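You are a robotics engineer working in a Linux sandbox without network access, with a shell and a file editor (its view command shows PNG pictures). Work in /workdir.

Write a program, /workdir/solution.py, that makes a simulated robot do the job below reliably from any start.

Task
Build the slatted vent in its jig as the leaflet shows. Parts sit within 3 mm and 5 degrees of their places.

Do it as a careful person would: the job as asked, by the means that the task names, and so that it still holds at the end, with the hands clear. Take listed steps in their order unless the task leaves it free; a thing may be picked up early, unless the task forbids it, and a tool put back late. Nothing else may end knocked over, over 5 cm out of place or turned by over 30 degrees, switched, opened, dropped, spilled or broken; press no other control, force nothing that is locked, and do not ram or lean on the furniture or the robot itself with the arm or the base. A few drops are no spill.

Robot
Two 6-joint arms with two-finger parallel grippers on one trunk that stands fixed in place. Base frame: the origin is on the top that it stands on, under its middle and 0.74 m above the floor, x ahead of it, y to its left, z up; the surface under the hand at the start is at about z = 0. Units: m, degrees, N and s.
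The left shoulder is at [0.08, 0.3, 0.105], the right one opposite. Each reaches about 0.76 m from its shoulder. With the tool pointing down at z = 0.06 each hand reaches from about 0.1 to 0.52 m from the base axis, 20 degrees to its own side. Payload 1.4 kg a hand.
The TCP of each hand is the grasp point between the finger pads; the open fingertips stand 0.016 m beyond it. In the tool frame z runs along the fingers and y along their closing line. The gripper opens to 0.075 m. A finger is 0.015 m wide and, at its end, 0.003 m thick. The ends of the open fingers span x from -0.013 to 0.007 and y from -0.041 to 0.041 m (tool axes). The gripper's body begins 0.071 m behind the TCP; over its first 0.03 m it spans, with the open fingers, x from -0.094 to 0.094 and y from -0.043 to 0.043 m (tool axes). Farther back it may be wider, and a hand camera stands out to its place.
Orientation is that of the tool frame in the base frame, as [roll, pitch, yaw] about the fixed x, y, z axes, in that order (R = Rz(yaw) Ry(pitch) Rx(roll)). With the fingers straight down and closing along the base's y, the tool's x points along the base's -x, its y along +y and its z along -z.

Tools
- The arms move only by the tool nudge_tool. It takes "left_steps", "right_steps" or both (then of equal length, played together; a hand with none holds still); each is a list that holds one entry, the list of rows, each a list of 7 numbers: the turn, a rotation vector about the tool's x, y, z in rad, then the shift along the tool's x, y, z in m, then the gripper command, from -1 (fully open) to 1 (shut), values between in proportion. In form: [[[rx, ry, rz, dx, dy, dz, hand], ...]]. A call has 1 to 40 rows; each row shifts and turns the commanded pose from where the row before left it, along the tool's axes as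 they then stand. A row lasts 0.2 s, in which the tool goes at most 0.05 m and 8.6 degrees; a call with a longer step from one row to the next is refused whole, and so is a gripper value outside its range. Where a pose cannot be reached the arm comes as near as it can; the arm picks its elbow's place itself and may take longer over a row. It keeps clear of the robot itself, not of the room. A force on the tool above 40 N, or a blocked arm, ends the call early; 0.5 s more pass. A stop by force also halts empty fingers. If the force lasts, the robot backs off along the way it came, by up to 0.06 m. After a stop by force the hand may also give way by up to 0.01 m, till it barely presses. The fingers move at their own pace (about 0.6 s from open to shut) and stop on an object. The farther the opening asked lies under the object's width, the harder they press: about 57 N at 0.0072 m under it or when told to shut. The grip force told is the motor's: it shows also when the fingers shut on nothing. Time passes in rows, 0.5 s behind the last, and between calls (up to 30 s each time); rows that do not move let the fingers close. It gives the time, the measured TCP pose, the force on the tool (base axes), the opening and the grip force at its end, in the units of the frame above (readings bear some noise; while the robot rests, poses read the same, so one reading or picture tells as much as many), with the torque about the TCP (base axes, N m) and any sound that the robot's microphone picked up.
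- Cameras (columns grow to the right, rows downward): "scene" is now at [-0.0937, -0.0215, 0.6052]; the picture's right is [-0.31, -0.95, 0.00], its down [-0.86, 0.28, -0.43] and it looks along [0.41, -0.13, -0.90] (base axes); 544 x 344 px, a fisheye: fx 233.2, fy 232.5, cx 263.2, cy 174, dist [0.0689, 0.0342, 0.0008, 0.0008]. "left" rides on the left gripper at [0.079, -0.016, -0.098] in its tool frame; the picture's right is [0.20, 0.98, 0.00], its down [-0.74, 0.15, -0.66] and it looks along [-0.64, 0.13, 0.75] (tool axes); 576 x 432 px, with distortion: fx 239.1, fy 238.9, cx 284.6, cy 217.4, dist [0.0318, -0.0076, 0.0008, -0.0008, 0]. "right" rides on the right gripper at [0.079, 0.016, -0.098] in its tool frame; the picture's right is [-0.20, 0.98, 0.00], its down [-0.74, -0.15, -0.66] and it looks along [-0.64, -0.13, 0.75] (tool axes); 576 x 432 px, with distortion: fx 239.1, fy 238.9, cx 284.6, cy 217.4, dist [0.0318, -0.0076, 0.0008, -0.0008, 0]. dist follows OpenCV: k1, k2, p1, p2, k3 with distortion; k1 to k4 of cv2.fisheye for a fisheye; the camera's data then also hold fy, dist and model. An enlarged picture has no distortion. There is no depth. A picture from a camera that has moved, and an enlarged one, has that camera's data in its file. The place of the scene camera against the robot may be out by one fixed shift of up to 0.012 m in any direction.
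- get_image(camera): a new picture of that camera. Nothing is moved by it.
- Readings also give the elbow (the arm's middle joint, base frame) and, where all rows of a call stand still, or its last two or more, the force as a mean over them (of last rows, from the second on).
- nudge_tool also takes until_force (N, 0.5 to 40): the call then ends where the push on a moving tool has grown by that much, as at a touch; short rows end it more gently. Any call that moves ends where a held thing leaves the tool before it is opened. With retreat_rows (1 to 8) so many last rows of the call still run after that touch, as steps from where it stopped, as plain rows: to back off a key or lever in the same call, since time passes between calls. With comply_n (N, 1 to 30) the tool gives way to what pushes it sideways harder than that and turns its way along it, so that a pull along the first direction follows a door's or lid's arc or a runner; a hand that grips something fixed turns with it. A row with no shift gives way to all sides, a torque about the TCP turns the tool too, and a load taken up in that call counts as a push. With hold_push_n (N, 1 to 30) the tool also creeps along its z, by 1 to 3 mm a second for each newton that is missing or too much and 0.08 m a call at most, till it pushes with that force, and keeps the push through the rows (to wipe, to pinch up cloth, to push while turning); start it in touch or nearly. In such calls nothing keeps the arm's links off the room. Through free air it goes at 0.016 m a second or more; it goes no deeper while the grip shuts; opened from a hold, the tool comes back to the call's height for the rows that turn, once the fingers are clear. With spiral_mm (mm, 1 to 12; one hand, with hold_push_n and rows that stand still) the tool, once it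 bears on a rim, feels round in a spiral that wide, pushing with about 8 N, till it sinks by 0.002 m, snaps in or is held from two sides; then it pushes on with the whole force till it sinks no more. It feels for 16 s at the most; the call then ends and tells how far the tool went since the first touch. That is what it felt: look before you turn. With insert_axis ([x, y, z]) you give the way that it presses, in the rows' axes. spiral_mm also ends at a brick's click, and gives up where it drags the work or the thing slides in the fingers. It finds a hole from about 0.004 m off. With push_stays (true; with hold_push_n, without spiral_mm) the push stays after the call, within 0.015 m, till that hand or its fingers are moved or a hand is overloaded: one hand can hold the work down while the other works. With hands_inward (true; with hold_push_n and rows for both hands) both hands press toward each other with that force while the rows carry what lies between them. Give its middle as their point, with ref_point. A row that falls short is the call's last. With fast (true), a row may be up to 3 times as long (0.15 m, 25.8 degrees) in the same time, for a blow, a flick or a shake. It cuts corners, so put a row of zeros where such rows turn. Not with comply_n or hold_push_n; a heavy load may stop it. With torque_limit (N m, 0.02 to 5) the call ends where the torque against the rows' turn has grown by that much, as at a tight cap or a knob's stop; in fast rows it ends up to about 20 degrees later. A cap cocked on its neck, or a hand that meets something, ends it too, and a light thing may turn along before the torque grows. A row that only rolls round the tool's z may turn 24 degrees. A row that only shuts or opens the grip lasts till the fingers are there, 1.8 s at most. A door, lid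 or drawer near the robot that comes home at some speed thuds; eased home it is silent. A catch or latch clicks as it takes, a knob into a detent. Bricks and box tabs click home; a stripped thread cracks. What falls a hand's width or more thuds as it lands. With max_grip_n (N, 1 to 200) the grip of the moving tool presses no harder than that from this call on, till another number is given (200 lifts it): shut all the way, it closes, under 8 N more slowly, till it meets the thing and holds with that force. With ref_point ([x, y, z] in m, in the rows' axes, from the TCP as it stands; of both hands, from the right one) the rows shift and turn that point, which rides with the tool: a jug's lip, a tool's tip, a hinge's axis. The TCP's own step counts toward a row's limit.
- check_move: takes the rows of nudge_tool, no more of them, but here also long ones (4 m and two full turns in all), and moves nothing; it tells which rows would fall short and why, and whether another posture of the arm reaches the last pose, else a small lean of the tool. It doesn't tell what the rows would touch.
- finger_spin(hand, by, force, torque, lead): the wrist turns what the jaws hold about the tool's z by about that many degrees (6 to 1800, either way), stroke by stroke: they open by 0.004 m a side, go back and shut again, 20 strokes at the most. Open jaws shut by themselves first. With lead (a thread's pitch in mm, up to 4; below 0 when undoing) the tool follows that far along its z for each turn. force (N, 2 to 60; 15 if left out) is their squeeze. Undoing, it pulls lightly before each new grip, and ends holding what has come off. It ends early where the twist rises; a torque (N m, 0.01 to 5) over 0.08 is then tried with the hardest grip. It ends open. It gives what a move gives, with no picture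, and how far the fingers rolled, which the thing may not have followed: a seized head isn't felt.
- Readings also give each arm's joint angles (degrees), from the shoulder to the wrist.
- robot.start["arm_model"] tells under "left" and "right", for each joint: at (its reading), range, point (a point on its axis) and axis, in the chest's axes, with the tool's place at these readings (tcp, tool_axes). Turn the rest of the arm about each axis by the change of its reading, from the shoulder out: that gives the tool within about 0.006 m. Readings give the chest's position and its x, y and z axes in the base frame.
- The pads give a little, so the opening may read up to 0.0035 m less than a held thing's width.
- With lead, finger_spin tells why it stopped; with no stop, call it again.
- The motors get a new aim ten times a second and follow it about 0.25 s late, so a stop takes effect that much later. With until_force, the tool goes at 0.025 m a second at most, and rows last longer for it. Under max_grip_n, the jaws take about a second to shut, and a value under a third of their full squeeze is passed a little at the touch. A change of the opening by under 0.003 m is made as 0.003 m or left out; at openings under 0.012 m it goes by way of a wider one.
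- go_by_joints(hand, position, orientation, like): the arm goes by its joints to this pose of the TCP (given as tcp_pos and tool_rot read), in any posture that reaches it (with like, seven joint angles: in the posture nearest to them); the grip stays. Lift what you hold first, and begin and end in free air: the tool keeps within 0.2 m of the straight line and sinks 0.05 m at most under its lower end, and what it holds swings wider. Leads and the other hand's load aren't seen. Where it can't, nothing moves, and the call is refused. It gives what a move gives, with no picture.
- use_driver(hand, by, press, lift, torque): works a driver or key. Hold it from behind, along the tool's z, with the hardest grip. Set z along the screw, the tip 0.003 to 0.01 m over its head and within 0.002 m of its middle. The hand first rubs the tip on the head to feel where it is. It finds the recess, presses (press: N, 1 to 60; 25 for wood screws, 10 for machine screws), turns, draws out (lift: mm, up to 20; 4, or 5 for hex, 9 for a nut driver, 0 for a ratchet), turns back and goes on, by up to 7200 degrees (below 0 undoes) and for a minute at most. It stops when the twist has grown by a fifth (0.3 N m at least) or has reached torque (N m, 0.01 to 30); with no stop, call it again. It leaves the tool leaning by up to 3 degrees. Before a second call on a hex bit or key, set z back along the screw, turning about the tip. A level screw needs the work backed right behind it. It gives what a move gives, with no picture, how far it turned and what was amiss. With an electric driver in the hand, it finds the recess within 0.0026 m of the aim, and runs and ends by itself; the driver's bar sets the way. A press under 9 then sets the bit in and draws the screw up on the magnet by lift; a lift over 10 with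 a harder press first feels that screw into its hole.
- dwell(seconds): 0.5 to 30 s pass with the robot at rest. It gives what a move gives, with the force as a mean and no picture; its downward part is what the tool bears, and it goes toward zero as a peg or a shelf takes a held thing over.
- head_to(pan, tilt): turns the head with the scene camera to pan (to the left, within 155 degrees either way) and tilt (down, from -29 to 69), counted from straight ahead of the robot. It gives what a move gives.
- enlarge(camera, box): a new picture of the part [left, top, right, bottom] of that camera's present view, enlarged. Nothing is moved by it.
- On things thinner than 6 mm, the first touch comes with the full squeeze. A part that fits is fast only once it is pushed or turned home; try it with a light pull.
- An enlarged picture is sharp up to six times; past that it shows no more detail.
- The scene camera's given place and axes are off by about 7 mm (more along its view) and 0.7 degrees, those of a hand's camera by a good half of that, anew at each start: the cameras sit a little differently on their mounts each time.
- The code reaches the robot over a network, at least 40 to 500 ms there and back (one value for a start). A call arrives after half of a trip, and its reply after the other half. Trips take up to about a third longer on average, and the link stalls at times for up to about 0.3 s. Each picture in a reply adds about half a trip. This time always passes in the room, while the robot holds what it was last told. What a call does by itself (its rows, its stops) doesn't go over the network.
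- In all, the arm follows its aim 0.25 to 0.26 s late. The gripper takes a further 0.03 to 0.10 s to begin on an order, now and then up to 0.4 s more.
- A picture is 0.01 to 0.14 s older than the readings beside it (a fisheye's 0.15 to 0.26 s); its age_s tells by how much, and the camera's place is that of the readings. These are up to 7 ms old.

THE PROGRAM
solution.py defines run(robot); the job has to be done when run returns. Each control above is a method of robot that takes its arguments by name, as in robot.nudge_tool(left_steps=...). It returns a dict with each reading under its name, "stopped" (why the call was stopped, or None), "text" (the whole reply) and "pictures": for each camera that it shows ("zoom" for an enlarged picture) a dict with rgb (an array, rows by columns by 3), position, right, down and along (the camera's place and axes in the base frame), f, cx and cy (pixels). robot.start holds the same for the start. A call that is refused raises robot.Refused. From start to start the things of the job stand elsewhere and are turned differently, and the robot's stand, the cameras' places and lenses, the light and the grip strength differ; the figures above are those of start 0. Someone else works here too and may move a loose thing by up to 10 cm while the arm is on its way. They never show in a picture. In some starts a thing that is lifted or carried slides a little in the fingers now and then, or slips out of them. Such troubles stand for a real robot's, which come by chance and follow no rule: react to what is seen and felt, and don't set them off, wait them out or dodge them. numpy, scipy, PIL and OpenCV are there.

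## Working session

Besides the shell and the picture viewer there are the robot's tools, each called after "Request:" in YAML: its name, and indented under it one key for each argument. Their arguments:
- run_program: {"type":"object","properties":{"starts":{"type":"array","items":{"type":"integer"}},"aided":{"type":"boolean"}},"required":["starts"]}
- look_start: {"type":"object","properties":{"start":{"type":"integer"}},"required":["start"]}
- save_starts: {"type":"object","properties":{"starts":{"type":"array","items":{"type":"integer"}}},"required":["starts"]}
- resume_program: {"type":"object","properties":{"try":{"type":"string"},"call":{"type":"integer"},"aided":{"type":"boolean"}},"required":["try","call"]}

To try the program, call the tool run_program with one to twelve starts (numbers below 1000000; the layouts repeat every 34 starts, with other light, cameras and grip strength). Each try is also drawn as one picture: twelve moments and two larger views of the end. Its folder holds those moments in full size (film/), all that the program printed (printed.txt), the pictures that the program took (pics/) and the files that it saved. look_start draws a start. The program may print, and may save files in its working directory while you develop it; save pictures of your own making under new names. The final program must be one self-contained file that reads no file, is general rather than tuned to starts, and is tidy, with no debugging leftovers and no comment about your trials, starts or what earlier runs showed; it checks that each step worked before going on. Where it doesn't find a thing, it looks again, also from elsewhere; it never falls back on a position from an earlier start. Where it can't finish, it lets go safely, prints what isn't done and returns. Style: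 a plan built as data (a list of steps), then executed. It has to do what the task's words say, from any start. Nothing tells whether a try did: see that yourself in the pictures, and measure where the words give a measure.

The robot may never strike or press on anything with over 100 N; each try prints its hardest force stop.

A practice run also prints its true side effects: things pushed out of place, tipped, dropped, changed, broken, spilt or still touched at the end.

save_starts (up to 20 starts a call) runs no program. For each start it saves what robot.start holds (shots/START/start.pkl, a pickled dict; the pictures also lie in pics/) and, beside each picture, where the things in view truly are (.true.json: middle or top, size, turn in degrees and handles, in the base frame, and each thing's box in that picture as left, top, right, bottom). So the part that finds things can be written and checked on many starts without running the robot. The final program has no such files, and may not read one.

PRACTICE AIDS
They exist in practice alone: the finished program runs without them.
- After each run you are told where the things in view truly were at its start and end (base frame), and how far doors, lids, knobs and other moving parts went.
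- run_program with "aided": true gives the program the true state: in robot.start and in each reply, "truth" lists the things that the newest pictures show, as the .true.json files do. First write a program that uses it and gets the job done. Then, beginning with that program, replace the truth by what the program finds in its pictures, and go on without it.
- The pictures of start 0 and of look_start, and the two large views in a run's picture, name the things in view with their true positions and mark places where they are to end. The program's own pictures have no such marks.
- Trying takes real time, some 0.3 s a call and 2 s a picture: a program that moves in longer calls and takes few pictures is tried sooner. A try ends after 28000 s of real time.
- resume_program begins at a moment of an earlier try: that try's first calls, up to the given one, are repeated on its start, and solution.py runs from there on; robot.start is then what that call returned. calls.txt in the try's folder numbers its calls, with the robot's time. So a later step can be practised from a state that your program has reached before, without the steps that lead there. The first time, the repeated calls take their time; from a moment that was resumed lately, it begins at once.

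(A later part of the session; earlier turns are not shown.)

```bash
cd /workdir && cat src/e_arm.py
```

```text
# ---------------------------------------------------------------- one arm

class Setback(Exception):
    """A move or a check did not go as planned."""


class Arm:
    """An arm, with what has been learnt of its sag and of the errors of its readings.

    The readings are off by two angles a joint (a lasting one and one that changes with posture) and by
    a shift of the base. A Kalman filter takes these from the hand camera's fits.
    """

    ERROR_SPREAD = np.r_[np.full(6, 2.0 * DEG), np.full(6, 0.3 * DEG), np.array([10, 10, 2]) * MM]
    BACKLASH = np.array([0.12, 0.08, 0.08, 0.08, 0.1, 0.06]) * DEG
    FRICTION = np.array([0.35, 1.2, 0.7, 0.6, 0.6, 0.6]) * DEG
    PARKED = np.array([115, 12, 92, 62, 0, 0]) * DEG
    ALL = np.ones(6, bool)
    FINE = np.array([True, False, False, True, True, True])
    SHOULDER = np.array([False, True, False, False, False, False])

    def __init__(self, robot, hand):
        self.robot, self.hand = robot, hand
        self.parked = self.PARKED * ([1, 1, 1, 1, 1, 1] if hand == "left" else [-1, 1, 1, 1, 1, 1])
        self.errors, self.error_cov = np.zeros(15), np.diag(self.ERROR_SPREAD ** 2)
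        self.sag = np.zeros(6)
        read = self._pose_in(robot.start)
        self.joints = solve_joints(hand, read)
        self.command, self.in_step = self.joints.copy(), False
        self.asked_opening = FULL_OPENING
        self.tool = Frame(read)
        self.camera = Frame(inv(read) @ camera_pose(robot.start["pictures"][hand]), self.tool, spread((3, 3, 5), 0.5))
        self.fingers = [Body("finger", shape, pose(), self.tool, exact=False) for shape in FINGERS[hand]]
        self.links = [Body("link", shape, pose(), exact=False) for shape in LINK_SHAPES]
        rigid = [PALM, camera_shape(self.camera.T)]
        self.bodies = self.fingers + self.links + [Body("hand", shape, pose(), self.tool, exact=False) for shape in rigid]
        self.held, self.way_back, self.rigid = None, None, rigid
        skins = [shape.points[::2] for shape in FINGERS[hand] + rigid]
        self.skin = np.vstack(skins)
        self.skin_spread = np.repeat([[0, -0.5, 0], [0, 0.5, 0], [0, 0, 0], [0, 0, 0]], list(map(len, skins)), axis=0)
        self.skin_margin = 2 * MM + 0.035 * np.linalg.norm(self.skin - FINGERTIP, axis=1)
        self._take(robot.start)

    # -- where the arm truly is

    def _pose_in(self, reply):
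        angles = reply[self.hand + "_tool_rot"]
        return pose(reply[self.hand + "_tcp_pos"], Rotation.from_euler("xyz", angles, degrees=True).as_matrix())

    def _take(self, reply):
        self.opening = reply[self.hand + "_width"]
        for finger, side in zip(self.fingers, (-1, 1)):
            finger.T = pose((0, side * self.opening / 2, 0))
        self._track(self._pose_in(reply))

    def _track(self, read):
        joints = solve_joints(self.hand, read)
        kept = np.ones(15)
        kept[6:12] = np.exp(-np.linalg.norm(joints - self.joints) / (90 * DEG))
        self.errors *= kept
        self.error_cov = self.error_cov * np.outer(kept, kept) + np.diag((1 - kept ** 2) * self.ERROR_SPREAD ** 2)
        self.joints = joints
        self._place_bodies()

    def _place_bodies(self):
        self.tool.T = self.pose_at(self.joints)
        for body, T in zip(self.links, link_poses(self.hand, self.joints + self.offsets)):
            body.T = T
        turns = jacobian_of(self.hand, self.joints + self.offsets)
        self._effect = np.c_[turns, turns, np.r_[self.tool.T[:3, :3].T, np.zeros((3, 3))]]
        self.tool.cov = (self._effect @ self.error_cov @ self._effect.T + (turns * self.BACKLASH ** 2) @ turns.T
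                         + spread(0.3, 0.05))
        self._expected = self.tool.T.copy(), self.tool.cov.copy()

    @property
    def offsets(self):
        return self.errors[:6] + self.errors[6:12]

    def pose_at(self, joints):
        """The tool's true pose when the joints read as given."""
        return shifted(tool_pose(self.hand, joints + self.offsets), self.errors[12:])

    def joints_for(self, T):
        """What the joints read when the tool is truly at T."""
        return solve_joints(self.hand, shifted(T, -self.errors[12:])) - self.offsets

    def learn(self):
        """Takes over the pose and covariance that a fit has left in the tool's frame."""
        T, cov = self._expected
        gain = self.error_cov @ self._effect.T @ np.linalg.inv(cov)
        self.errors += gain @ step_between(T, self.tool.T)
        self.error_cov -= gain @ (cov - self.tool.cov) @ gain.T
        self.errors[6:12] += self.joints_for(self.tool.T) - self.joints
        self._place_bodies()

    def view(self):
        return View(self.robot.get_image(camera=self.hand)["pictures"][self.hand], self.camera)

    def plain_view(self):
        """A view from the hand's camera without the distortion of its lens."""
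        picture = self.robot.enlarge(camera=self.hand, box=[0, 0, *self.robot.start["pictures"][self.hand]["rgb"].shape[1::-1]])
        return View(picture["pictures"]["zoom"], self.camera)

    def calibrate_camera(self):
        """Finds how the camera sits on the hand from the look of the fingers at three openings."""
        for finger in self.fingers:
            finger.exact = True
        for opening in (FULL_OPENING, 0.04, 0.016):
            self.set_opening(opening)
            Fit([self.view()], self.fingers, self.bodies, [self.camera]).run((16, 6), search=True).keep()
        for finger in self.fingers:
            finger.exact = False

    def clearance(self, joints, opening, obstacles):
        """How far hand and arm keep from the obstacles at these readings, beyond their safety margins."""
        *links, tool = [shifted(T, self.errors[12:]) for T in link_poses(self.hand, joints + self.offsets)]
        skin = apply(tool, self.skin + self.skin_spread * opening)
        hand = obstacles.distances(skin) - self.skin_margin
        arm = obstacles.distances(np.vstack([apply(links[k], LINK_SHAPES[k].points) for k in (2, 3)])) - 8 * MM
        return min(hand.min(), arm.min(), self.gap_to_itself(joints, skin) if joints[2] > 130 * DEG else np.inf)

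    def gap_to_itself(self, joints, points):
        """How far some points keep from this arm's own shoulder and upper arm."""
        links = [Body("link", shape, T) for shape, T in zip(LINK_SHAPES[:2], link_poses(self.hand, joints))]
        return Obstacles(links).distances(points, floor=False).min()

    def gap_to(self, other, T, opening, other_opening):
        """How far this hand keeps from the other one, whose tool is at T in this tool's frame."""
        points = apply(T, other.skin + other.skin_spread * other_opening)
        fingers = [shape.depth(points - (0, side * opening / 2, 0)) for shape, side in zip(FINGERS[self.hand], (-1, 1))]
        return (np.min(fingers + [shape.depth(points) for shape in self.rigid], axis=0) - other.skin_margin).min()

    @property
    def is_parked(self):
        return np.abs(self.joints - self.parked).max() < 6 * DEG

    @property
    def has_load(self):
        return self.held is not None and self.opening > self.held.shape.size_in(self.held.grips[0])[1] - 4 * MM

    # -- moving

    def send(self, commands):
        """Commands the given joint angles, one set to a row."""
        grip = float(np.clip(1 - 2 * self.asked_opening / FULL_OPENING, -1, 1))
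        rows, last = [], self.command
        for joints in np.clip(commands, JOINT_LOW, JOINT_HIGH):
            A, B = tool_pose(self.hand, last), tool_pose(self.hand, joints)
            count = int((np.array(apart(A, B)) / (0.048, 8.4 * DEG)).max()) + 1
            poses = [blend(A, B, k / count) for k in range(count + 1)]
            rows += [[*np.roll(step_between(P, Q), 3).tolist(), grip] for P, Q in zip(poses, poses[1:])]
            last = joints
        for first in range(0, len(rows), 40):
            reply = self.robot.nudge_tool(**{self.hand + "_steps": [rows[first:first + 40]]})
            self._take(reply)
            if reply["stopped"]:
                self.command, self.in_step = self.joints - self.sag, False
                raise Setback(f"the {self.hand} arm was stopped ({reply['stopped']})")
        self.command = last

    def _ramp(self, path, pace, friction=FRICTION):
        """Commands that lead through the given readings, ahead by each joint's friction; pace is m a row."""
        path = np.array([self.joints] + list(path))
        lengths = [max(np.linalg.norm(self.pose_at(a)[:3, 3] - self.pose_at(b)[:3, 3]), 0.2 * np.abs(a - b).max())
                   for a, b in zip(path, path[1:])]
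        marks = np.r_[0, np.cumsum(lengths)]
        share = np.linspace(0, 1, int(1.2 * marks[-1] / pace) + 2)
        along = marks[-1] * (share - 0.25 * np.sin(2 * np.pi * share) / (2 * np.pi))
        aims = np.array([np.interp(along, marks, column) for column in path.T]).T
        way, commands = np.zeros(6), []
        for before, aim in zip(aims, aims[1:]):
            way = np.clip(way + (aim - before) / (0.3 * DEG), -1, 1)
            commands.append(aim - self.sag + way * friction)
        return commands

    def follow(self, path, pace):
        """Keeps close to a path, as is needed among or against other things."""
        commands = self._ramp(path, pace)
        self.send(commands + commands[-1:] * 2 + [path[-1] - self.sag])

    def ease(self, T):
        """Takes the load off the hand and moves it a little towards T; it may end too low, but hardly too high."""
        self.relax()
        commands = self._ramp(self.line(T), 0.002, self.FRICTION * np.where(self.SHOULDER, 0.5, 1))
        self.send(commands + commands[-1:])

    def go(self, path, pace=0.025):
        """Goes along a path through free air, and settles on its end."""
        self.settle(path[-1], self.ALL, self._ramp(path[:-1] + [path[-1] - DEG], pace))

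    def settle(self, joints, free, lead_in=None):
        """Brings the free joints onto the given readings, always from below, for so they stop most evenly."""
        commands = [np.where(free, joints - self.sag + way * self.FRICTION + back * DEG, self.command)
                    for way, back in ((-1, -1), (-1, -1), (1, -0.5), (1, 0), (1, 0), (0, 0))]
        self.send(lead_in + commands[1:] if lead_in else commands)
        trust = np.where(self.FINE, 0.3, 0.6) if lead_in else 0.7 * free
        self.sag += trust * np.clip(self.joints - joints, -DEG, DEG)

    def line(self, T, start=None):
        """The joint readings along a straight way of the tool to T."""
        start = self.tool.T if start is None else start
        count = int(np.ceil(apart(start, T)[0] / 0.012)) + 1
        return [self.joints_for(blend(start, T, (k + 1) / count)) for k in range(count)]

    def relax(self):
        """Commands the joints to stay where they are, so that the hand no longer presses."""
        self.send([self.joints - self.sag] * 2)

    def landing(self, T, points, free):
        """The readings that bring the tool's given points nearest over their places at T, with the free joints alone."""
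        wanted = apply(T, points)

        def misses(change):
            there = self.pose_at(self.joints + change * free)
            gaps = apply(there, points) - wanted
            level = gaps[:, 2].mean()
            return np.r_[(gaps * (1, 1, 0.12)).ravel() / np.sqrt(len(points)), level,
                         0.01 * step_between(there, T)[3:], 1e-3 * change] / MM

        joints = self.joints + least_squares(misses, np.zeros(6), method="lm", x_scale=DEG, xtol=1e-4).x * free
        return joints, np.linalg.norm((apply(self.pose_at(joints), points) - wanted)[:, :2], axis=1).max()

    def aim(self, look, tool, points, tolerance):
        """Steers by sight till the shoulder alone would bring the hand to tool(); gives its reading there."""
        for turns_left in range(5, -1, -1):
            look()
            joints, miss = self.landing(tool(), points(), self.SHOULDER)
            if miss < tolerance or not turns_left:
                return joints[1]
            self.settle(self.landing(tool(), points(), self.SHOULDER | self.FINE)[0], self.FINE)

    def lower(self, shoulder, pace=0.003):
        """Lowers the tool with the shoulder joint alone, towards the given reading."""
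        start = max(self.command[1], self.joints[1] - self.sag[1] + self.FRICTION[1])
        count = int(abs(shoulder - self.joints[1]) * self.lever(self.joints) / pace) + 2
        angles = np.linspace(start, start + shoulder - self.joints[1], count)
        self.send([np.where(self.SHOULDER, angle, self.command) for angle in np.r_[angles, angles[-1], angles[-1]]])

    def lever(self, joints):
        """How far the tool sinks for each radian of the shoulder joint."""
        return -self.pose_at(joints)[2, :3] @ jacobian_of(self.hand, joints + self.offsets)[:3, 1]

    def raised(self, joints, height):
        """The readings after the shoulder alone has raised the tool by about that height."""
        return joints - self.SHOULDER * height / self.lever(joints)

    def wiggle(self, joints, size):
        """Swings the wrist about the given readings, by up to that many degrees beyond its friction."""
        phase = np.linspace(0, 1, 25)[:, None]
        swing = np.sqrt(np.sin(np.pi * phase).clip(0)) * np.sin(2 * np.pi * phase * [0, 0, 0, 4, 5, 3])
        middle = np.where(self.FINE, joints - self.sag, self.command)
        self.send(middle + swing * (self.FRICTION + size * DEG))

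    def set_opening(self, opening):
        self.asked_opening = min(opening, FULL_OPENING)
        self.send([self.command] * 3)

    def fall_in_step(self):
        """Shakes the friction out of the joints, so that they read as they are commanded."""
        swing = np.array([0.8, 1.8, 1.3, 1.2, 1.2, 1.1]) * DEG
        self.send([self.command + swing * (-1) ** k * (1.3 - k / 22) for k in range(24)] + [self.command] * 3)
        self.command, self.sag, self.in_step = self.joints.copy(), np.zeros(6), True
```

```bash
cd /workdir && cat src/i_grip.py
```

```text
# ---------------------------------------------------------------- holds

# A hold gives the tool's pose in the part's frame, and the part's equal turns with which it may be used.
# A stand is how an arm takes or gives up a hold at one place: with which of those turns, with what tilt
# and opening of the hand, and how far short of home.
Hold = namedtuple("Hold", "cost tool twins")
Stand = namedtuple("Stand", "cost arm hold twin tilt opening short")
LIFT = 0.075
TILTS = (0, 4, -4, 8, -8, 12, -12)


def cheapest(options, count=None):
    return sorted(filter(None, options), key=lambda option: option.cost)[:count]


def width_in(kind, tool):
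    """How wide a part is between the fingers of a tool at this pose in the part's frame."""
    return kind.shape.size_in(inv(tool))[1]


def upright_twins(kind):
    return [twin for twin in kind.twins if twin[2, 2] > 0.9]


def hold_from_above(top, depth, offset, heading, lean):
    height = top - depth + 5.6 * MM * abs(np.sin(lean * DEG))
    return pointing_down((offset, 0, height), heading, lean) @ pose(-FINGERTIP)


def holds(kind):
    """The holds in which a part can be seated: upright, by its faces."""
    twins = upright_twins(kind)
    return cheapest(Hold(abs(offset) / 25 + abs(lean) / 20,
                         hold_from_above(kind.shape.high[2], kind.grip_depth * MM, offset * MM, heading, lean), twins)
                    for offset, lean, heading in itertools.product(kind.grip_offsets, kind.leans, (0, 180)[:3 - min(len(twins), 2)]))


def resting_holds(part):
    """The holds of a part from above, however it rests."""
    posture = posture_of(part)
    length, _, height = part.shape.size_in(posture)
    depth, reach = min(height - 2.4 * MM, 16 * MM), min(length / 2 - 7 * MM, 0.1)
    return cheapest(Hold(abs(share) * reach / 0.06 + abs(lean) / 20,
                         inv(posture) @ hold_from_above(height / 2, depth, share * reach, heading, lean), [pose()])
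                    for share, lean, heading in itertools.product(np.linspace(-0.9, 0.9, 7), (0, 15, -15, 30), (0, 180)))


def tilted(tool, degrees):
    """The tool, tipped to one side about its fingertips."""
    return tool @ pose(FINGERTIP) @ rot("x", degrees) @ pose(-FINGERTIP)


def drawn_back(tool, distance):
    return tool @ pose((0, 0, -distance))


def reach_cost(arm, tool):
    room = room_of(arm.joints_for(tool)) / DEG
    return np.inf if room < 2.5 else max(0.0, 10 - room) / 5


def clearance_cost(clearance):
    return np.inf if clearance < 0 else max(0.0, 1 - clearance / (4 * MM))


def sight_cost(arm, tool, height, obstacles):
    """The cost of things that hide from the hand's camera the point that much above the fingertips."""
    ray = np.linspace(apply(tool, FINGERTIP) + height * UP, (tool @ arm.camera.T)[:3, 3], 20)
    return 1.5 * (obstacles.distances(ray).min() < 0)


def clearance_coming_down(arm, tool, opening, obstacles):
    joints = arm.joints_for(tool)
    return min(arm.clearance(arm.raised(joints, height), opening, obstacles) for height in (0, 0.015, 0.03))


def lifted(arm, tool, height, opening, obstacles):
    """Readings that hold the tool that much higher, with a clear way there; or None. Where it must, the hand leans out."""
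    start = arm.joints_for(tool)
    for share in (0, 0.2, 0.4, 0.6, 0.8, 1):
        straight = arm.joints_for(shifted(tool, (0, 0, (1 - share) * height)))
        way = np.linspace(arm.raised(straight, share * height), start, 6)[:max(1, int(height / 0.022))]
        if (room_of(straight) >= min(room_of(start), 6 * DEG) - DEG
                and all(arm.clearance(joints, opening, obstacles) >= 0 for joints in way)):
            return way[0]
    return None


# ---------------------------------------------------------------- ways

# A way brings a part to its seat, or nearer to it. Its legs are done in turn.
Way = namedtuple("Way", "cost legs")
Pick = namedtuple("Pick", "part stand")
Seat = namedtuple("Seat", "step stand")
HandOver = namedtuple("HandOver", "place giver stand")
Push = namedtuple("Push", "part stand shift")
LetDown = namedtuple("LetDown", "arm")
NO_WAY = Way(9.0, [])


class Planner:
    """Chooses the part, the hands and the holds for a step, and the routes through the air."""

    TUCKED = np.array([0, -10, 85, 82, 0, 0]) * DEG
    RUN_UP = 0.06

    def __init__(self, bench):
        self.bench = bench
        self.failed = []

    def obstacles(self, without=None):
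        return Obstacles(self.bench.things(but=without))

    def distrust(self, way):
        """Makes the holds of a way that has failed less welcome."""
        self.failed += [leg.stand for leg in way.legs[:1] if not isinstance(leg, LetDown)]

    def _doubt(self, arm, hold):
        return 0.7 * sum(stand.arm is arm and np.allclose(stand.hold.tool, hold.tool) for stand in self.failed)

    def way_for(self, step):
        """What to do next for a step. Fallen parts come first: those that lie in the way, then those that it can use."""
        for arm in self.bench.arms:
            if arm.held:
                return (arm.held.kind is step.kind and self.way_from_hand(step, arm)) or self.way_to_rest(arm)
        if step.name in self.bench.seated:
            return self.way_to_press(step)
        room = Obstacles([Part(step.kind, shifted(self.bench.seat(step), self.bench.way_out(step) * share)) for share in (0, 1)])
        for part in self.bench.loose:
            if part.is_adrift and part.kind is not step.kind and room.distances(
                    apply(part.world, part.shape.points), floor=False).min() < 5 * MM:
                for take in cheapest(self._takes(part, resting_holds(part), 1), 1):
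                    return Way(take.cost, [Pick(part, take)])
        parts = [part for part in self.bench.loose if part.kind is step.kind]
        for group in ([part for part in parts if part.is_adrift], [part for part in parts if not part.is_adrift]):
            upright = [part for part in group if posture_of(part)[2, 2] > 0.9]
            way = self.straight_way(step, upright)
            if way.cost > 4:
                way = self.way_by_spot(step, upright, way.cost - 2 if way.legs else way.cost) or way
            if not way.legs:
                way = self.way_by_both_hands(step, group) or way
            if way.cost > 5:
                way = self.way_to_rake(group) or way
            if way.legs:
                return way
        raise Setback(f"no hand can bring the {step.name} to its place")

    # -- stands

    def stand_at(self, arm, kind, T, hold, obstacles, budget, tilts=TILTS):
        """The best stand for this hold of a part that rests at T, or None."""
        best, base = None, hold.cost + self._doubt(arm, hold)
        for stand in cheapest(Stand(base + abs(tilt) / 4 + reach_cost(arm, tilted(T @ twin @ hold.tool, tilt)),
                                    arm, hold, twin, tilt, None, 0)
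                              for twin, tilt in itertools.product(hold.twins, tilts) if base + abs(tilt) / 4 < budget):
            if stand.cost >= budget:
                break
            tool = tilted(T @ stand.twin @ hold.tool, stand.tilt)
            sight = sight_cost(arm, tool, 0.028, obstacles)
            for spare, extra in ((20 * MM, 0), (13 * MM, 0.3)):
                opening = width_in(kind, hold.tool) + spare
                cost = stand.cost + sight + extra + clearance_cost(clearance_coming_down(arm, tool, opening, obstacles))
                if cost < budget and lifted(arm, tool, LIFT, opening, obstacles) is not None:
                    best, budget = stand._replace(cost=cost, opening=opening), cost
        return best

    def stand_in_seat(self, arm, step, hold, obstacles, budget):
        """The best stand for bringing the step's part to its seat in this hold, or None."""
        home, way_out = self.bench.seat(step), self.bench.way_out(step)
        opening = max(width_in(step.kind, hold.tool) + 10 * MM, 14 * MM)
        best = None
        for twin in hold.twins if hold.cost < budget else []:
            tool = home @ twin @ hold.tool
            entry = home @ step.way_in[0] @ twin @ hold.tool
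            reach = hold.cost + max(reach_cost(arm, tool), reach_cost(arm, shifted(entry, (0, 0, 0.01))))
            for short in np.arange(0, 0.6 * np.linalg.norm(way_out), 2 * MM):
                if reach + short / 0.01 >= budget:
                    break
                joints = arm.joints_for(shifted(tool, unit(way_out) * short))
                cost = reach + short / 0.01 + clearance_cost(arm.clearance(joints, opening, obstacles) + MM)
                if cost < budget and lifted(arm, entry, LIFT / 2, opening, obstacles) is not None:
                    best, budget = Stand(cost, arm, hold, twin, 0, opening, short), cost
        return best

    def stand_to_touch(self, part, points, obstacles):
        """The best stand for leading the shut fingertips through these points, or None."""
        options = [(abs(lean) / 20 + abs(side) / 20, arm,
                    [pointing_down(point, heading, lean, side) @ pose(-FINGERTIP) for point in points])
                   for arm, heading, lean, side in itertools.product(self.bench.arms, range(0, 360, 15), (0, 15, -15, 30, 40),
                                                                     (0, 15, -15, 30, -30, 40, -40))]
        best, budget = None, 6
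        for cost, arm, tools in sorted(options, key=lambda option: option[0]):
            if cost < budget:
                cost += reach_cost(arm, tools[0]) + reach_cost(arm, tools[-1])
            if cost < budget:
                cost += clearance_cost(min([clearance_coming_down(arm, tools[0], 0, self.obstacles())]
                                           + [arm.clearance(arm.joints_for(tool), 0, obstacles) for tool in tools[1:]]))
            if cost < budget and lifted(arm, tools[0], LIFT, 0, obstacles) is not None:
                best, budget = Stand(cost, arm, Hold(0, inv(part.world) @ tools[0], []), pose(), 0, 0, 0), cost
        return best

    def _takes(self, part, choice, count):
        """For each arm, the best few stands for taking a part where it rests."""
        obstacles, tilts = self.obstacles(), TILTS if part.parent is None else (0,)
        return [stand for arm in self.bench.arms for stand in cheapest(
            (self.stand_at(arm, part.kind, part.world, hold, obstacles, 6, tilts) for hold in choice), count)]

    # -- ways with one hand

    def straight_way(self, step, parts):
        """Takes one of the parts straight to the step's seat."""
        best = NO_WAY
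        for part in parts:
            obstacles, others = self.obstacles(), self.obstacles(without=part)
            for hold, arm in itertools.product(holds(step.kind), self.bench.arms):
                change = 0.4 * arm.is_parked - hold.cost
                take = self.stand_at(arm, step.kind, part.world, hold, obstacles, best.cost - 0.4 * arm.is_parked,
                                     TILTS if part.parent is None else (0,))
                give = take and self.stand_in_seat(arm, step, hold, others, best.cost - take.cost - change)
                if give:
                    best = Way(take.cost + give.cost + change, [Pick(part, take), Seat(step, give)])
        return best

    def _spots(self, part, posture, jig_too):
        """Poses for the part on the bench, or on the empty middle of the jig too, with their distances; the nearest first."""
        jig, (length, width, height), found = self.bench.jig.T, part.shape.size_in(posture), []
        on_jig = jig @ pose((0, 0, JIG_TOP * MM))
        on_bench = [pose((x, jig[1, 3] + y, 0)) for x in np.arange(0.13, 0.52, 0.025) for y in np.arange(-0.5, 0.55, 0.05)]
        arms = [Body("arm", LINK_SHAPES[0], pose(base)) for base in ARM_BASE.values()]
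        around = Obstacles(self.bench.things(but=part) + arms)
        outline = box(np.linspace(*both(length / 2), 24), both(width / 2), [0])
        for place, yaw in itertools.product([on_jig] * jig_too + on_bench, range(0, 360, 15)):
            T = place @ rot("z", yaw)
            column = np.vstack([apply(T, outline) + UP * z for z in (0.016 if place is on_jig else 0.003, SHELF_UNDERSIDE)])
            if around.distances(column, floor=False).min() > 0.015:
                found.append((np.linalg.norm(T[:2, 3] - (jig[:2, 3] + part.world[:2, 3]) / 2), shifted(T, UP * height / 2) @ posture))
        return sorted(found, key=lambda entry: entry[0])

    def _putting_down(self, kind, T, drop=6 * MM):
        return interim_step(kind, inv(self.bench.jig.T) @ T, drop)

    def way_by_spot(self, step, parts, budget):
        """Sets a part down where a second hold can take it to the seat; or None."""
        kind, best = step.kind, None
        for part in parts if kind not in (SLAT, DOWEL) else []:
            others = self.obstacles(without=part)
            lasts = cheapest((self.stand_in_seat(arm, step, hold, others, 3)
                              for hold, arm in itertools.product(holds(kind)[:16], self.bench.arms)), 3)
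            takes = cheapest(self._takes(part, holds(kind), 4), 4)
            for distance, T in self._spots(part, pose(), True) if takes and lasts else []:
                for take, last in itertools.product(takes, lasts):
                    cost = 0.3 * take.cost - take.hold.cost + last.cost - last.hold.cost + 3 * distance + 0.3 * (take.arm is not last.arm)
                    give = self.stand_at(take.arm, kind, T, take.hold, others, budget - cost - last.hold.cost, (0,))
                    again = give and self.stand_at(last.arm, kind, T, last.hold, others, budget - cost - give.cost, (0,))
                    if again:
                        budget = cost + give.cost + again.cost
                        best = Way(max(budget, take.cost), [Pick(part, take), Seat(self._putting_down(kind, T), give)])
        return best

    def way_to_rest(self, arm):
        """Puts what an arm holds into a free place of its holder, on a free spot, or else straight down."""
        part, obstacles, hold = arm.held, self.obstacles(), Hold(0, inv(arm.held.T), [pose()])
        posture = min(all_postures(part.kind), key=lambda posture: (posture @ hold.tool)[2, 2])
        steps = [self._putting_down(part.kind, T) for _, T in self._spots(part, posture, False)]
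        if posture[2, 2] > 0.9:
            steps = [self._putting_down(part.kind, T, 12 * MM) for T in self.bench.free_places(part.kind)] + steps
            hold = hold._replace(twins=upright_twins(part.kind))
        gives = ((step, self.stand_in_seat(arm, step, hold, obstacles, budget))
                 for budget, step in itertools.product((2, 6), steps))
        for step, give in itertools.islice((entry for entry in gives if entry[1]), 12):
            entry = self.bench.seat(step) @ step.way_in[0] @ give.twin @ hold.tool
            if self.route(arm, lifted(arm, entry, LIFT / 2, arm.opening, obstacles)):
                return Way(give.cost, [Seat(step, give)])
        return Way(NO_WAY.cost, [LetDown(arm)])

    def way_to_press(self, step):
        """Presses on a seated part where it stands out most."""
        part, axis = self.bench.seated[step.name], unit(self.bench.way_out(step))
        along = part.world[:3, 0] * np.sign(part.world[:3, 0] @ axis)
        top = part.world[:3, 3] + axis * part.shape.high[2]
        for share in (0.6, 0.4, 0):
            point = top + along * share * (part.shape.high[0] - 5 * MM) + 5 * MM * UP
            stand = self.stand_to_touch(part, [point, point - axis * part.stand_out], self.obstacles(without=part))
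            if stand:
                shift = self.bench.jig.T[:3, :3] @ step.nestle * 2.5 - axis * (part.stand_out + 4 * MM) - 5 * MM * UP
                return Way(stand.cost, [Push(part, stand, shift)])
        raise Setback(f"no hand can press the {step.name} home")

    def way_to_rake(self, parts):
        """Pushes a part that is hard to take over the bench, to where it is easier; or None."""
        def ease(part):
            choice = holds(part.kind) if posture_of(part)[2, 2] > 0.9 else resting_holds(part)
            return min((take.cost for take in self._takes(part, choice, 1)), default=NO_WAY.cost)

        options = []
        for part in parts:
            now, posture, T, others = ease(part), posture_of(part), part.T, self.obstacles(without=part)
            rest, size = part.world @ inv(posture), part.shape.size_in(posture)
            for angle, length in itertools.product(range(0, 360, 45), (0.045, 0.09)) if part.parent is None and now > 2 else []:
                local = rot("z", angle)[:3, 0]
                way, half = unit(rest[:3, :3] @ local * (1, 1, 0)), 0.5 / np.abs(local / size).max()
                swept = np.vstack([part.shape.points[::5] @ T[:3, :3].T + T[:3, 3] + way * far
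                                   for far in np.arange(0.01, length + 0.012, 0.01)])
                if others.distances(swept + 3 * MM * UP, floor=False).min() < 0:
                    continue
                part.T = shifted(T, way * length)
                after, part.T = ease(part) + 10 * length + 0.3 * (angle % 180 != 90), T
                for gap in (0.012, 0.018) if after < now - 0.5 else []:
                    start = rest[:3, 3] - way * (half + gap) + UP * (min(6 * MM, 0.55 * size[2]) - size[2] / 2)
                    stand = self.stand_to_touch(part, np.linspace(start, start + way * (gap + length), 4), others)
                    options.append(stand and Way(after + stand.cost / 2, [Push(part, stand, way * (gap + length))]))
        return next(iter(cheapest(options)), None)

    # -- ways with both hands

    def way_by_both_hands(self, step, parts):
        """Takes a part as it lies and passes it to the other hand, if possible in a hold fit for the seat; or None."""
        pairs = []
        for part in parts:
            others = self.obstacles(without=part)
            lasts = [self.stand_in_seat(arm, step, hold, others, 5) or Stand(hold.cost + 5, arm, hold, pose(), 0, 0, 0)
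                     for hold, arm in itertools.product(holds(step.kind)[:24], self.bench.arms)]
            pairs += [(take, last, [Pick(part, take)])
                      for take, last in itertools.product(self._takes(part, resting_holds(part), 24), lasts)]
        return self._passing(step.kind, pairs)

    def way_from_hand(self, step, arm):
        """Seats the part that an arm holds, or passes it to a hand that can; or None."""
        obstacles, hold = self.obstacles(), Hold(0, inv(arm.held.T), upright_twins(step.kind))
        give = self.stand_in_seat(arm, step, hold, obstacles, 5)
        if give:
            return Way(give.cost, [Seat(step, give)])
        first = Stand(0, arm, hold, pose(), 0, arm.opening + 0.02, 0)
        lasts = cheapest(self.stand_in_seat(other, step, hold, obstacles, 5)
                         for hold, other in itertools.product(holds(step.kind), self.bench.arms))
        return self._passing(step.kind, [(first, last, []) for last in lasts])

    def _passing(self, kind, pairs):
        """The way through the cheapest pair of stands in which a part can pass from one hand to the other, or None."""
        pairs = sorted((pair for pair in pairs if pair[0].arm is not pair[1].arm), key=lambda pair: pair[0].cost + pair[1].cost)
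        for (first, last, legs), twin in itertools.product(pairs[:600], kind.twins[::1 + len(kind.twins) // 24]):
            stand = last._replace(twin=twin, opening=width_in(kind, last.hold.tool) + 22 * MM)
            place = self._meeting_place(kind, first, stand) if self._hands_fit(first, stand) else None
            if place is not None:
                return Way(first.cost, legs + [HandOver(place, first.arm, stand)])
        return None

    def _hands_fit(self, first, second):
        """Whether two hands keep clear of each other while one comes up to a part and the other leaves it."""
        for away, near in ((0, 0), (0, 0.02), (0.02, 0), (0, 0.045), (0.045, 0)):
            T = inv(drawn_back(first.hold.tool, away)) @ drawn_back(second.twin @ second.hold.tool, near)
            if (first.arm.gap_to(second.arm, T, first.opening, second.opening) < 6 * MM
                    or second.arm.gap_to(first.arm, inv(T), second.opening, first.opening) < 6 * MM):
                return False
        return True

    def _meeting_place(self, kind, *stands):
        """A pose of the part in the air at which both hands, each from its own side, reach it with ease; or None."""
        obstacles, options = self.obstacles(), []
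        for yaw, pitch, roll in itertools.product(range(0, 360, 30), range(-60, 61, 30), range(0, 360, 15)):
            R = rot("z", yaw) @ rot("y", pitch) @ rot("x", roll)
            tools = [(stand.arm, R @ stand.twin @ stand.hold.tool) for stand in stands]
            if all(tool[2, 2] < 0.1 and tool[1, 2] * ARM_BASE[arm.hand][1] < 0 for arm, tool in tools):
                for place in ((0.26, 0, 0.2), (0.34, 0, 0.17)):
                    ends = [(arm, arm.joints_for(drawn_back(shifted(tool, place), back)))
                            for arm, tool in tools for back in (0, self.RUN_UP)]
                    options.append((min(room_of(joints) for _, joints in ends), shifted(R, place), ends))
        for room, T, ends in sorted(options, key=lambda option: -option[0]):
            if (room > 8 * DEG and obstacles.distances(apply(T, kind.shape.points[::5])).min() > 0.02
                    and all(arm.clearance(joints, 0.06, obstacles) > 0.012 for arm, joints in ends)):
                return T
        return None

    # -- routes

    def route(self, arm, goal):
        """Readings that lead clear of everything to the goal, or None. From beneath a shelf the hand first draws back."""
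        if goal is None:
            return None
        other = [body for each in self.bench.arms if each is not arm for body in each.bodies + [each.held] if body]
        obstacles = Obstacles(self.bench.things() + other)
        load = apply(arm.held.T, arm.held.shape.points[::5]) if arm.held else None

        def clearance(joints):
            gap = arm.clearance(joints, arm.opening, obstacles)
            if load is not None:
                points = apply(arm.pose_at(joints), load)
                gap = min(gap, obstacles.distances(points).min() - 3 * MM, arm.gap_to_itself(joints, points) - 5 * MM)
            return gap

        def tucked(joints, share):
            return joints + share * (self.TUCKED - joints) * [0, 1, 1, 1, 1, 0]

        ends = [(arm.pose_at(joints)[:3, 3], clearance(joints)) for joints in (arm.joints, goal)]
        starts = [arm.joints] + [arm.joints_for(shifted(arm.tool.T, (-back, 0, 0))) for back in (0.04, 0.08, 0.13)]
        tucks = sorted(itertools.product((0, 0.15, 0.35, 0.6, 1), repeat=2), key=sum)
        least, best = -8 * MM, None
        for start, (first, last) in itertools.product([start for start in starts if room_of(start) > 0] or starts[:1], tucks):
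            path, worst = [arm.joints, start, tucked(start, first), tucked(goal, last), goal], 0.0
            for joints in (joints for a, b in zip(path, path[1:])
                           for joints in np.linspace(a, b, int(np.abs(b - a).max() / (2.5 * DEG)) + 2)[1:]):
                place = arm.pose_at(joints)[:3, 3]
                need = min(0.015, *(gap - 2 * MM + 0.2 * np.linalg.norm(place - end) for end, gap in ends))
                worst = min(worst, clearance(joints) - need)
                if worst <= least:
                    break
            if worst > least:
                least, best = worst, path[1:]
            if least == 0:
                break
        return best
```

```bash
cd /workdir && cat src/f_find.py; cat /tmp/t8.py
```

```text
# ---------------------------------------------------------------- finding things on the bench

CELL = 2 * MM
BENCH_X, BENCH_Y = np.arange(0.04, 0.68, CELL), np.arange(-0.76, 0.76, CELL)


def on_a_top(T, mm, degrees, loose=0.01):
    """Covariance of a thing at T that may slide and turn on a level top, and rise or tip by `loose`."""
    axes = np.kron(np.eye(2), T[:3, :3].T)
    return axes @ spread((mm, mm, loose), (loose, loose, degrees)) @ axes.T


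def postures(kind, lying):
    """The different ways in which a part rests with the same footprint, upright or lying."""
    tip = pose() if not lying else rot("y" if kind is DOWEL else "x", 90)
    found = []
    for flip in BOX_TURNS:
        if not any(apart(tip @ flip, other @ twin)[1] < DEG for other in found for twin in kind.twins):
            found.append(tip @ flip)
    return found


def all_postures(kind):
    return postures(kind, False) + postures(kind, True)


def posture_of(part):
    """The part's pose in the nearest level frame; of its equal turns, the part is given the one that fits."""
    twin, posture = max(itertools.product(part.kind.twins, all_postures(part.kind)),
                        key=lambda pair: round((part.world @ pair[0] @ inv(pair[1]))[2, 2], 4))
    part.T, part.cov = part.T @ twin, spread_from(twin, part.cov)
    return posture


def is_near(kind, A, B, mm, degrees):
    """Whether two poses of a part are about the same, but for its equal turns."""
    return apart(A, B)[0] < mm * MM and any(apart(A, B @ twin)[1] < degrees * DEG for twin in kind.twins)


def look_alikes(kind):
    return [other for other in KIT if np.allclose(other.shape.high, kind.shape.high)]


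def shading(views, part, others):
    """How much darker the views are where an upright jamb's top should be hollow than where it should be whole."""
    if len(look_alikes(part.kind)) < 2 or abs(part.world[2, 2]) < 0.7:
        return 0.0
    points, hollow = part.shape.face(part.world[2, :3])
    points, total = apply(part.world, points), 0.0
    for view in views:
        eye, pixels = view.camera.world[:3, 3], view.pixels_of(points)
        shown = view.inside(pixels, 2) & (first_hits(others, eye, points - eye)[0] > 1)
        if (shown & ~hollow).any():
            light = np.log(sample(view.rgb, pixels[shown]).mean(1) + 12)
            darker = np.clip((np.median(light[~hollow[shown]]) - light) / 0.2, -1, 1)
            total += darker @ (hollow[shown] - hollow[shown].mean())
    return total


def best_reading(views, part, others, kinds):
    """Of the kinds and postures that have a part's outline, the one that the views bear out best, with its fit."""
    readings = [Part(kind, part.T @ flip, part.parent, part.cov) for kind in kinds for flip in postures(kind, False)]
    fits = [Fit(views, [reading], others + [reading], [reading]).run((4,)) for reading in readings]
    return max(zip(readings, fits), key=lambda pair: pair[1].evidence() + 2 * shading(views, pair[0], others))


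class Survey:
    """Enlarged pictures that cover the bench, and the search for things by their colour and edges."""

    FLOORS = np.array([0, JIG_TOP, (JIG_TOP + FRAME_TOP) / 2, FRAME_TOP]) * MM

    def __init__(self, views, mistaken, jig):
        self.views, self.mistaken, self.jig = views, mistaken, jig
        self.eye = views[0].camera.world[:3, 3]
        features = [np.dstack([chroma(view.rgb), np.log(view.rgb.mean(2) + 12)]) for view in views]
        seen = np.concatenate([self._from_above(view, image, 0)[0][::8, ::8].reshape(-1, 3)
                               for view, image in zip(views, features)])
        seen = seen[seen.any(1)]
        blue = seen[:, 0] < np.percentile(seen[:, 0], 5) + 0.2
        bench = np.median(seen[blue], axis=0)
        self.odds = []
        for image in features:
            odds = {colour: np.exp(-0.5 * (((image - bench - mean) / sd) ** 2).sum(2)).astype(np.float32)
                    for colour, (mean, sd) in COLOURS.items()}
            total = sum(odds.values()) + 1e-4
            self.odds.append({colour: value / total for colour, value in odds.items()})

    @staticmethod
    def _from_above(view, image, height):
        """An image laid out over the bench's cells at a height, and which cells it covers."""
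        C = view.camera.world
        ahead = C[:2, 3] + C[:2, 2] * (height - C[2, 3]) / C[2, 2]
        points = np.c_[ahead + box(both(0.05), both(0.05), [0])[:, :2], np.full(4, height)]
        cells = (points[:, 1::-1] - (BENCH_Y[0], BENCH_X[0])) / CELL
        warp = cv2.getPerspectiveTransform(np.float32(view.pixels_of(points)), np.float32(cells))
        return [cv2.warpPerspective(np.float32(layer), warp, (len(BENCH_Y), len(BENCH_X)))
                for layer in (image, np.ones(image.shape[:2]))]

    def _plan(self, masks, height):
        """The masks seen from above. Once the jig is known, the shelves and what lies beside the bench are left out."""
        layers, covers = zip(*[self._from_above(view, mask, height) for view, mask in zip(self.views, masks)])
        plan = np.float32(sum(layers) / np.maximum(sum(covers), 1))
        if self.jig:
            y = self.eye[1] + (BENCH_Y - self.eye[1]) / (1 - height / self.eye[2]) - self.jig.T[1, 3]
            plan *= (BENCH_X - self.jig.T[0, 3] < BENCH_AREA[0])[:, None] & (y > BENCH_AREA[1]) & (y < BENCH_AREA[2])
        return plan

    def _masks(self, colours, known):
        """Where each view shows the colours; what known things cover counts neither for nor against."""
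        masks = [sum(odds[colour] for colour in colours) for odds in self.odds]
        for view, mask in zip(self.views, masks):
            for body in known:
                if apply(inv(view.camera.world), body.corners())[:, 2].min() > 0.02:
                    outline = cv2.convexHull(np.int32(np.rint(view.pixels_of(body.corners()))))
                    cover = cv2.fillConvexPoly(np.zeros(mask.shape, np.uint8), outline, 1) > 0
                    mask[cover] = np.minimum(mask[cover], 0.35) if body.shape.colour in colours else np.maximum(mask[cover], 0.35)
        return masks

    def footprints(self, colours, size, floor, known, count):
        """The likeliest places (x, y, yaw) of a block of these colours and this size, standing on a floor."""
        masks = self._masks(colours, known)
        plan = np.min([self._plan(masks, floor + share * size[2]) for share in (0.1, 0.5, 0.95)], axis=0)
        rows, columns = np.nonzero(cv2.blur(plan, (3, 3)) > 0.55)
        if not len(rows):
            return []
        filled = np.c_[columns, rows, np.ones(len(rows))]
        inner = np.maximum(np.rint(size[:2] / CELL).astype(int) - 1, 1) // 2 * 2 + 1
        outer = inner + 8
        peaks = []
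        for yaw in np.arange(0, 180, np.clip(0.6 / size[:2].max(), 2.5, 8)):
            spin = cv2.getRotationMatrix2D((0, 0), -yaw, 1)
            spin[:, 2] = outer[::-1] / 2 - (filled @ spin.T).min(0)
            turned = cv2.warpAffine(plan, spin, np.int32((filled @ spin.T).max(0) + outer[::-1] / 2).tolist())
            within, around = (cv2.boxFilter(turned, -1, cells[::-1].tolist(), normalize=False, borderType=cv2.BORDER_CONSTANT)
                              for cells in (inner, outer))
            score = within / inner.prod() - 0.6 * (around - within) / (outer.prod() - inner.prod())
            rows, columns = np.nonzero((score > 0.3) & (score == cv2.dilate(score, np.ones((7, 7), np.uint8))))
            cells = np.c_[columns, rows, np.ones(len(rows))] @ cv2.invertAffineTransform(spin).T
            peaks += [(score[r, c], BENCH_X[0] + CELL * v, BENCH_Y[0] + CELL * u, yaw)
                      for r, c, (u, v) in zip(rows, columns, cells)]
        places = []
        for _, x, y, yaw in sorted(peaks, reverse=True):
            if len(places) < count and all(np.hypot(x - p, y - q) + abs((yaw - r + 90) % 180 - 90) * DEG * size[:2].max() / 2
                                           > 0.02 for p, q, r in places):
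                places.append((x, y, yaw))
        return places

    def find_fixture(self, name, shape, known, holder=None, camera=None):
        """A fixture and the parts that a holder offers, or None. With camera, that frame is fitted too."""
        colours = [shape.colour] + ([holder.kind.shape.colour] if holder else [])
        fits = []
        for x, y, yaw in self.footprints(colours, shape.high - shape.low, 0, known, 5):
            T = pose((x, y, 0)) @ rot("z", (yaw + 90) % 180 - 90)
            fixture = Body(name, shape, T, cov=on_a_top(T, 8, 2))
            things = [fixture] + [Part(holder.kind, place, fixture) for place in (holder.places if holder else [])]
            fits.append(Fit(self.views, things, known + things, [fixture]).run((24, 8, 4), search=True))
        fit = max(fits, key=Fit.evidence, default=None)
        if fit and camera:
            fit = Fit(self.views, fit.watched, fit.bodies, fit.frames + [camera]).run((10, 4))
        if fit is None or fit.support()[0] < 0.36:
            return None
        fit.watched[0].cov = on_a_top(fit.watched[0].T, 1, 0.4)
        return fit.watched

    def find_part(self, kinds, known, may_have_fallen):
        """The best borne-out part that is of one of these like kinds and not among the known things, or None.

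        It stands upright on the bench or, if it may have fallen, lies on any side and on top of anything.
        """
        kind, size = kinds[0], kinds[0].shape.size_in(pose())
        standing = [pose((x, y, size[2] / 2)) @ rot("z", yaw)
                    for x, y, yaw in self.footprints([kind.shape.colour], size, 0, known, 6)]
        found = [self._confirm(Part(kind, T, cov=on_a_top(T, 4, 3)), kinds, known) for T in standing]
        for T in self._fallen_poses(kind, known, standing) if may_have_fallen else []:
            part = Part(kind, T, cov=spread(4, (7, 3, 3) if kind is not DOWEL else 6))
            part.is_adrift = True
            found.append(self._confirm(part, kinds, known))
        return max(filter(None, found), key=lambda entry: entry[0], default=(0, None))[1]

    def _fallen_poses(self, kind, known, tried):
        poses = list(tried)
        for lying, floor in itertools.product((False, True), self.FLOORS):
            posture = postures(kind, lying)[0]
            size = kind.shape.size_in(posture)
            for x, y, yaw in self.footprints([kind.shape.colour], size, floor, known, 3):
                T = self._at_rest(kind, pose((x, y, floor + size[2] / 2)) @ rot("z", yaw) @ posture, posture, known)
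                if T is not None and not any(is_near(kind, T, other, 5, 5) for other in poses):
                    poses.append(T)
        return poses[len(tried):]

    def _at_rest(self, kind, T, posture, known):
        """How a part that is seen at T would rest on the known things; None if that is not at about this height."""
        middle, along, size = T[:3, 3], (T @ inv(posture))[:3, 0], kind.shape.size_in(posture)
        level = pose(middle) @ rot("z", np.arctan2(along[1], along[0]) / DEG)
        grid = box(*[np.linspace(-half, half, int(half / 0.003) + 2) for half in size[:2] / 2 - MM], [0])
        sky = middle * (1, 1, 0) + 5 * UP
        tops = 5 * (1 - np.minimum(first_hits([body for body in known if body.exact], sky,
                                              apply(level, grid) * (1, 1, 0) - sky)[0], 1))
        height, *slopes = linprog([1, 0, 0], -np.c_[np.ones(len(grid)), grid[:, :2]], -tops, bounds=(None, None)).x
        rest = level @ rot("y", -np.arctan(slopes[0]) / DEG) @ rot("x", np.arctan(slopes[1]) / DEG)
        rise, sight = height + size[2] / 2 / rest[2, 2] - middle[2], middle - self.eye
        aside = np.cross(sight, along)
        rest[:3, :3] = turn(-UP * (aside @ rest[:3, 0]) / (aside @ np.cross(UP, rest[:3, 0]))) @ rest[:3, :3]
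        return shifted(rest, sight * rise / sight[2]) @ posture if abs(rise) < 0.014 else None

    def _confirm(self, guess, kinds, known):
        """Fits a guess; gives how clearly the views bear it out and the part, or None if they do not."""
        if Fit(self.views, [guess], known + [guess], [guess]).run((14, 5), search=True).support()[0] < 0.25:
            return None
        part, fit = best_reading(self.views, guess, known, kinds)
        support, count = fit.support()
        support -= 0.08 * sum(other.kind is part.kind and is_near(part.kind, other.T, part.T, 8, 8) for other in self.mistaken)
        if support < 0.45:
            return None
        if guess.is_adrift:
            part.is_adrift, part.cov = True, 4 * fit.cov_of(part) + spread(1.5, 1.5)
            posture = posture_of(part)
            rest = self._at_rest(part.kind, part.T, posture, known)
            is_at_rest = rest is not None and is_near(part.kind, rest, part.T, 6, 9)
            part.T, support = (rest, support - 0.03) if is_at_rest else (part.T, support - 0.1)
        else:
            part.cov = on_a_top(part.T, 1.5, 0.6, 0.05)
        return ((support - 0.3) * np.sqrt(count), part) if self.fills(part, known) else None

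    def colour_seen(self, part, others, if_nowhere):
        """How well the part's colour shows (0 to 1) where it should stand out from what is behind it."""
        inner, colour, values = apply(part.world, 0.7 * part.shape.points[::4]), part.shape.colour, []
        is_alike = np.array([body.shape.colour == colour for body in others] + [False])
        for view, odds in zip(self.views, self.odds):
            eye, pixels = view.camera.world[:3, 3], view.pixels_of(inner)
            distance, behind = first_hits(others, eye, inner - eye)
            shown = view.inside(pixels) & (distance > 1) & ~is_alike[behind]
            values += list(sample(odds[colour] + odds["holder"] * (colour == "pine"), pixels)[shown])
        return np.mean(values) if len(values) > 10 else if_nowhere

    def fills(self, part, known):
        """Whether the part's colour shows where the part should, and no known thing takes its place."""
        overlap = -Obstacles(known).distances(apply(part.world, 0.7 * part.shape.points[::4])).min()
        return overlap < (3.5 if part.is_adrift else 1.5) * MM and self.colour_seen(part, known, 0) > 0.6

    def find_leaflet(self):
        """The leaflet that leans behind the jig, by the line of its foot; or None."""
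        paper = cv2.blur(self._plan(self._masks(["paper"], []), 0), (3, 5)) > 0.7
        paper &= (BENCH_X > self.jig.T[0, 3] + 0.12)[:, None] & (np.abs(BENCH_Y - self.jig.T[1, 3]) < 0.3)
        columns = np.flatnonzero(paper.any(0))
        if len(columns) < 50:
            return None
        xs, ys = BENCH_X[paper[:, columns].argmax(0)] - 4 * MM, BENCH_Y[columns] - np.median(BENCH_Y[columns])
        lines = [(np.percentile(xs - slope * ys, 15), slope) for slope in np.linspace(-0.3, 0.3, 41)]
        x, slope = max(lines, key=lambda line: (np.abs(xs - line[0] - line[1] * ys) < 3 * MM).sum())
        T = pose((x, np.median(BENCH_Y[columns]), 0)) @ rot("z", -np.arctan(slope) / DEG) @ rot("y", LEAFLET_LEAN)
        return Body("leaflet", LEAFLET, T, exact=False)


class Obstacles:
    """The boxes round some bodies, for clearance checks."""

    def __init__(self, bodies):
        middles = [body.world @ pose((body.shape.low + body.shape.high) / 2) for body in bodies]
        self.back = np.array([inv(T) for T in middles]).reshape(-1, 4, 4)
        self.halves = np.array([(body.shape.high - body.shape.low) / 2 for body in bodies]).reshape(-1, 1, 3)

    def distances(self, points, floor=True):
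        """Each point's distance from the nearest box or from the bench (0.03 at most); negative inside."""
        middle = (points.min(0) + points.max(0)) / 2
        radius = np.linalg.norm(points - middle, axis=1).max()
        beyond = np.abs(self.back[:, :3, :3] @ middle + self.back[:, :3, 3]) - self.halves[:, 0]
        near = np.linalg.norm(np.maximum(beyond, 0), axis=1) < radius + 0.03
        back = self.back[near]
        beyond = np.abs(points @ back[:, :3, :3].transpose(0, 2, 1) + back[:, None, :3, 3]) - self.halves[near]
        distance = np.sqrt((np.maximum(beyond, 0) ** 2).sum(2)) + np.minimum(beyond.max(2), 0)
        return np.minimum(distance.min(0, initial=0.03), points[:, 2] if floor else 0.03)
# t8.py run call name: guesses in guides
exec(open('/workdir/src/dev.py').read())
run,call,name=sys.argv[1],int(sys.argv[2]),sys.argv[3]
b,arm,a,pics,st=load(f'runs/{run}/lk/%04d.pkl'%(call-1)); arm.robot=b.robot=Replay(run,pics); fit=b.look(arm,*a); views=fit.views
p=b.seated[name]; step=STEPS[name]; home=min((b.seat(step)@t for t in p.kind.twins),key=lambda T:apart(T,p.T)[1]); ims=[]
for out in (0,4,8):
    p.T,p.cov=shifted(home,unit(b.way_out(step))*out*MM),spread(.7,.5); f=Fit(views,[p],b.bodies(),[p]).run((5,3))
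    print(out,s6(step_between(home,p.T)),['%.1f'%b.presence(p,[v]) for v in views],[f.support(p,v) for v in views])
    if out<8: ims.append(np.hstack([cv2.resize(draw(f,v,2),(800,int(800*v.size[1]/v.size[0])))[:600] if v.size[1]>=.75*v.size[0] else np.vstack([cv2.resize(draw(f,v,2),(800,int(800*v.size[1]/v.size[0]))),np.zeros((600,800,3),np.uint8)])[:600] for v in views]))
cv2.imwrite('pics/m.png',np.vstack(ims))
```

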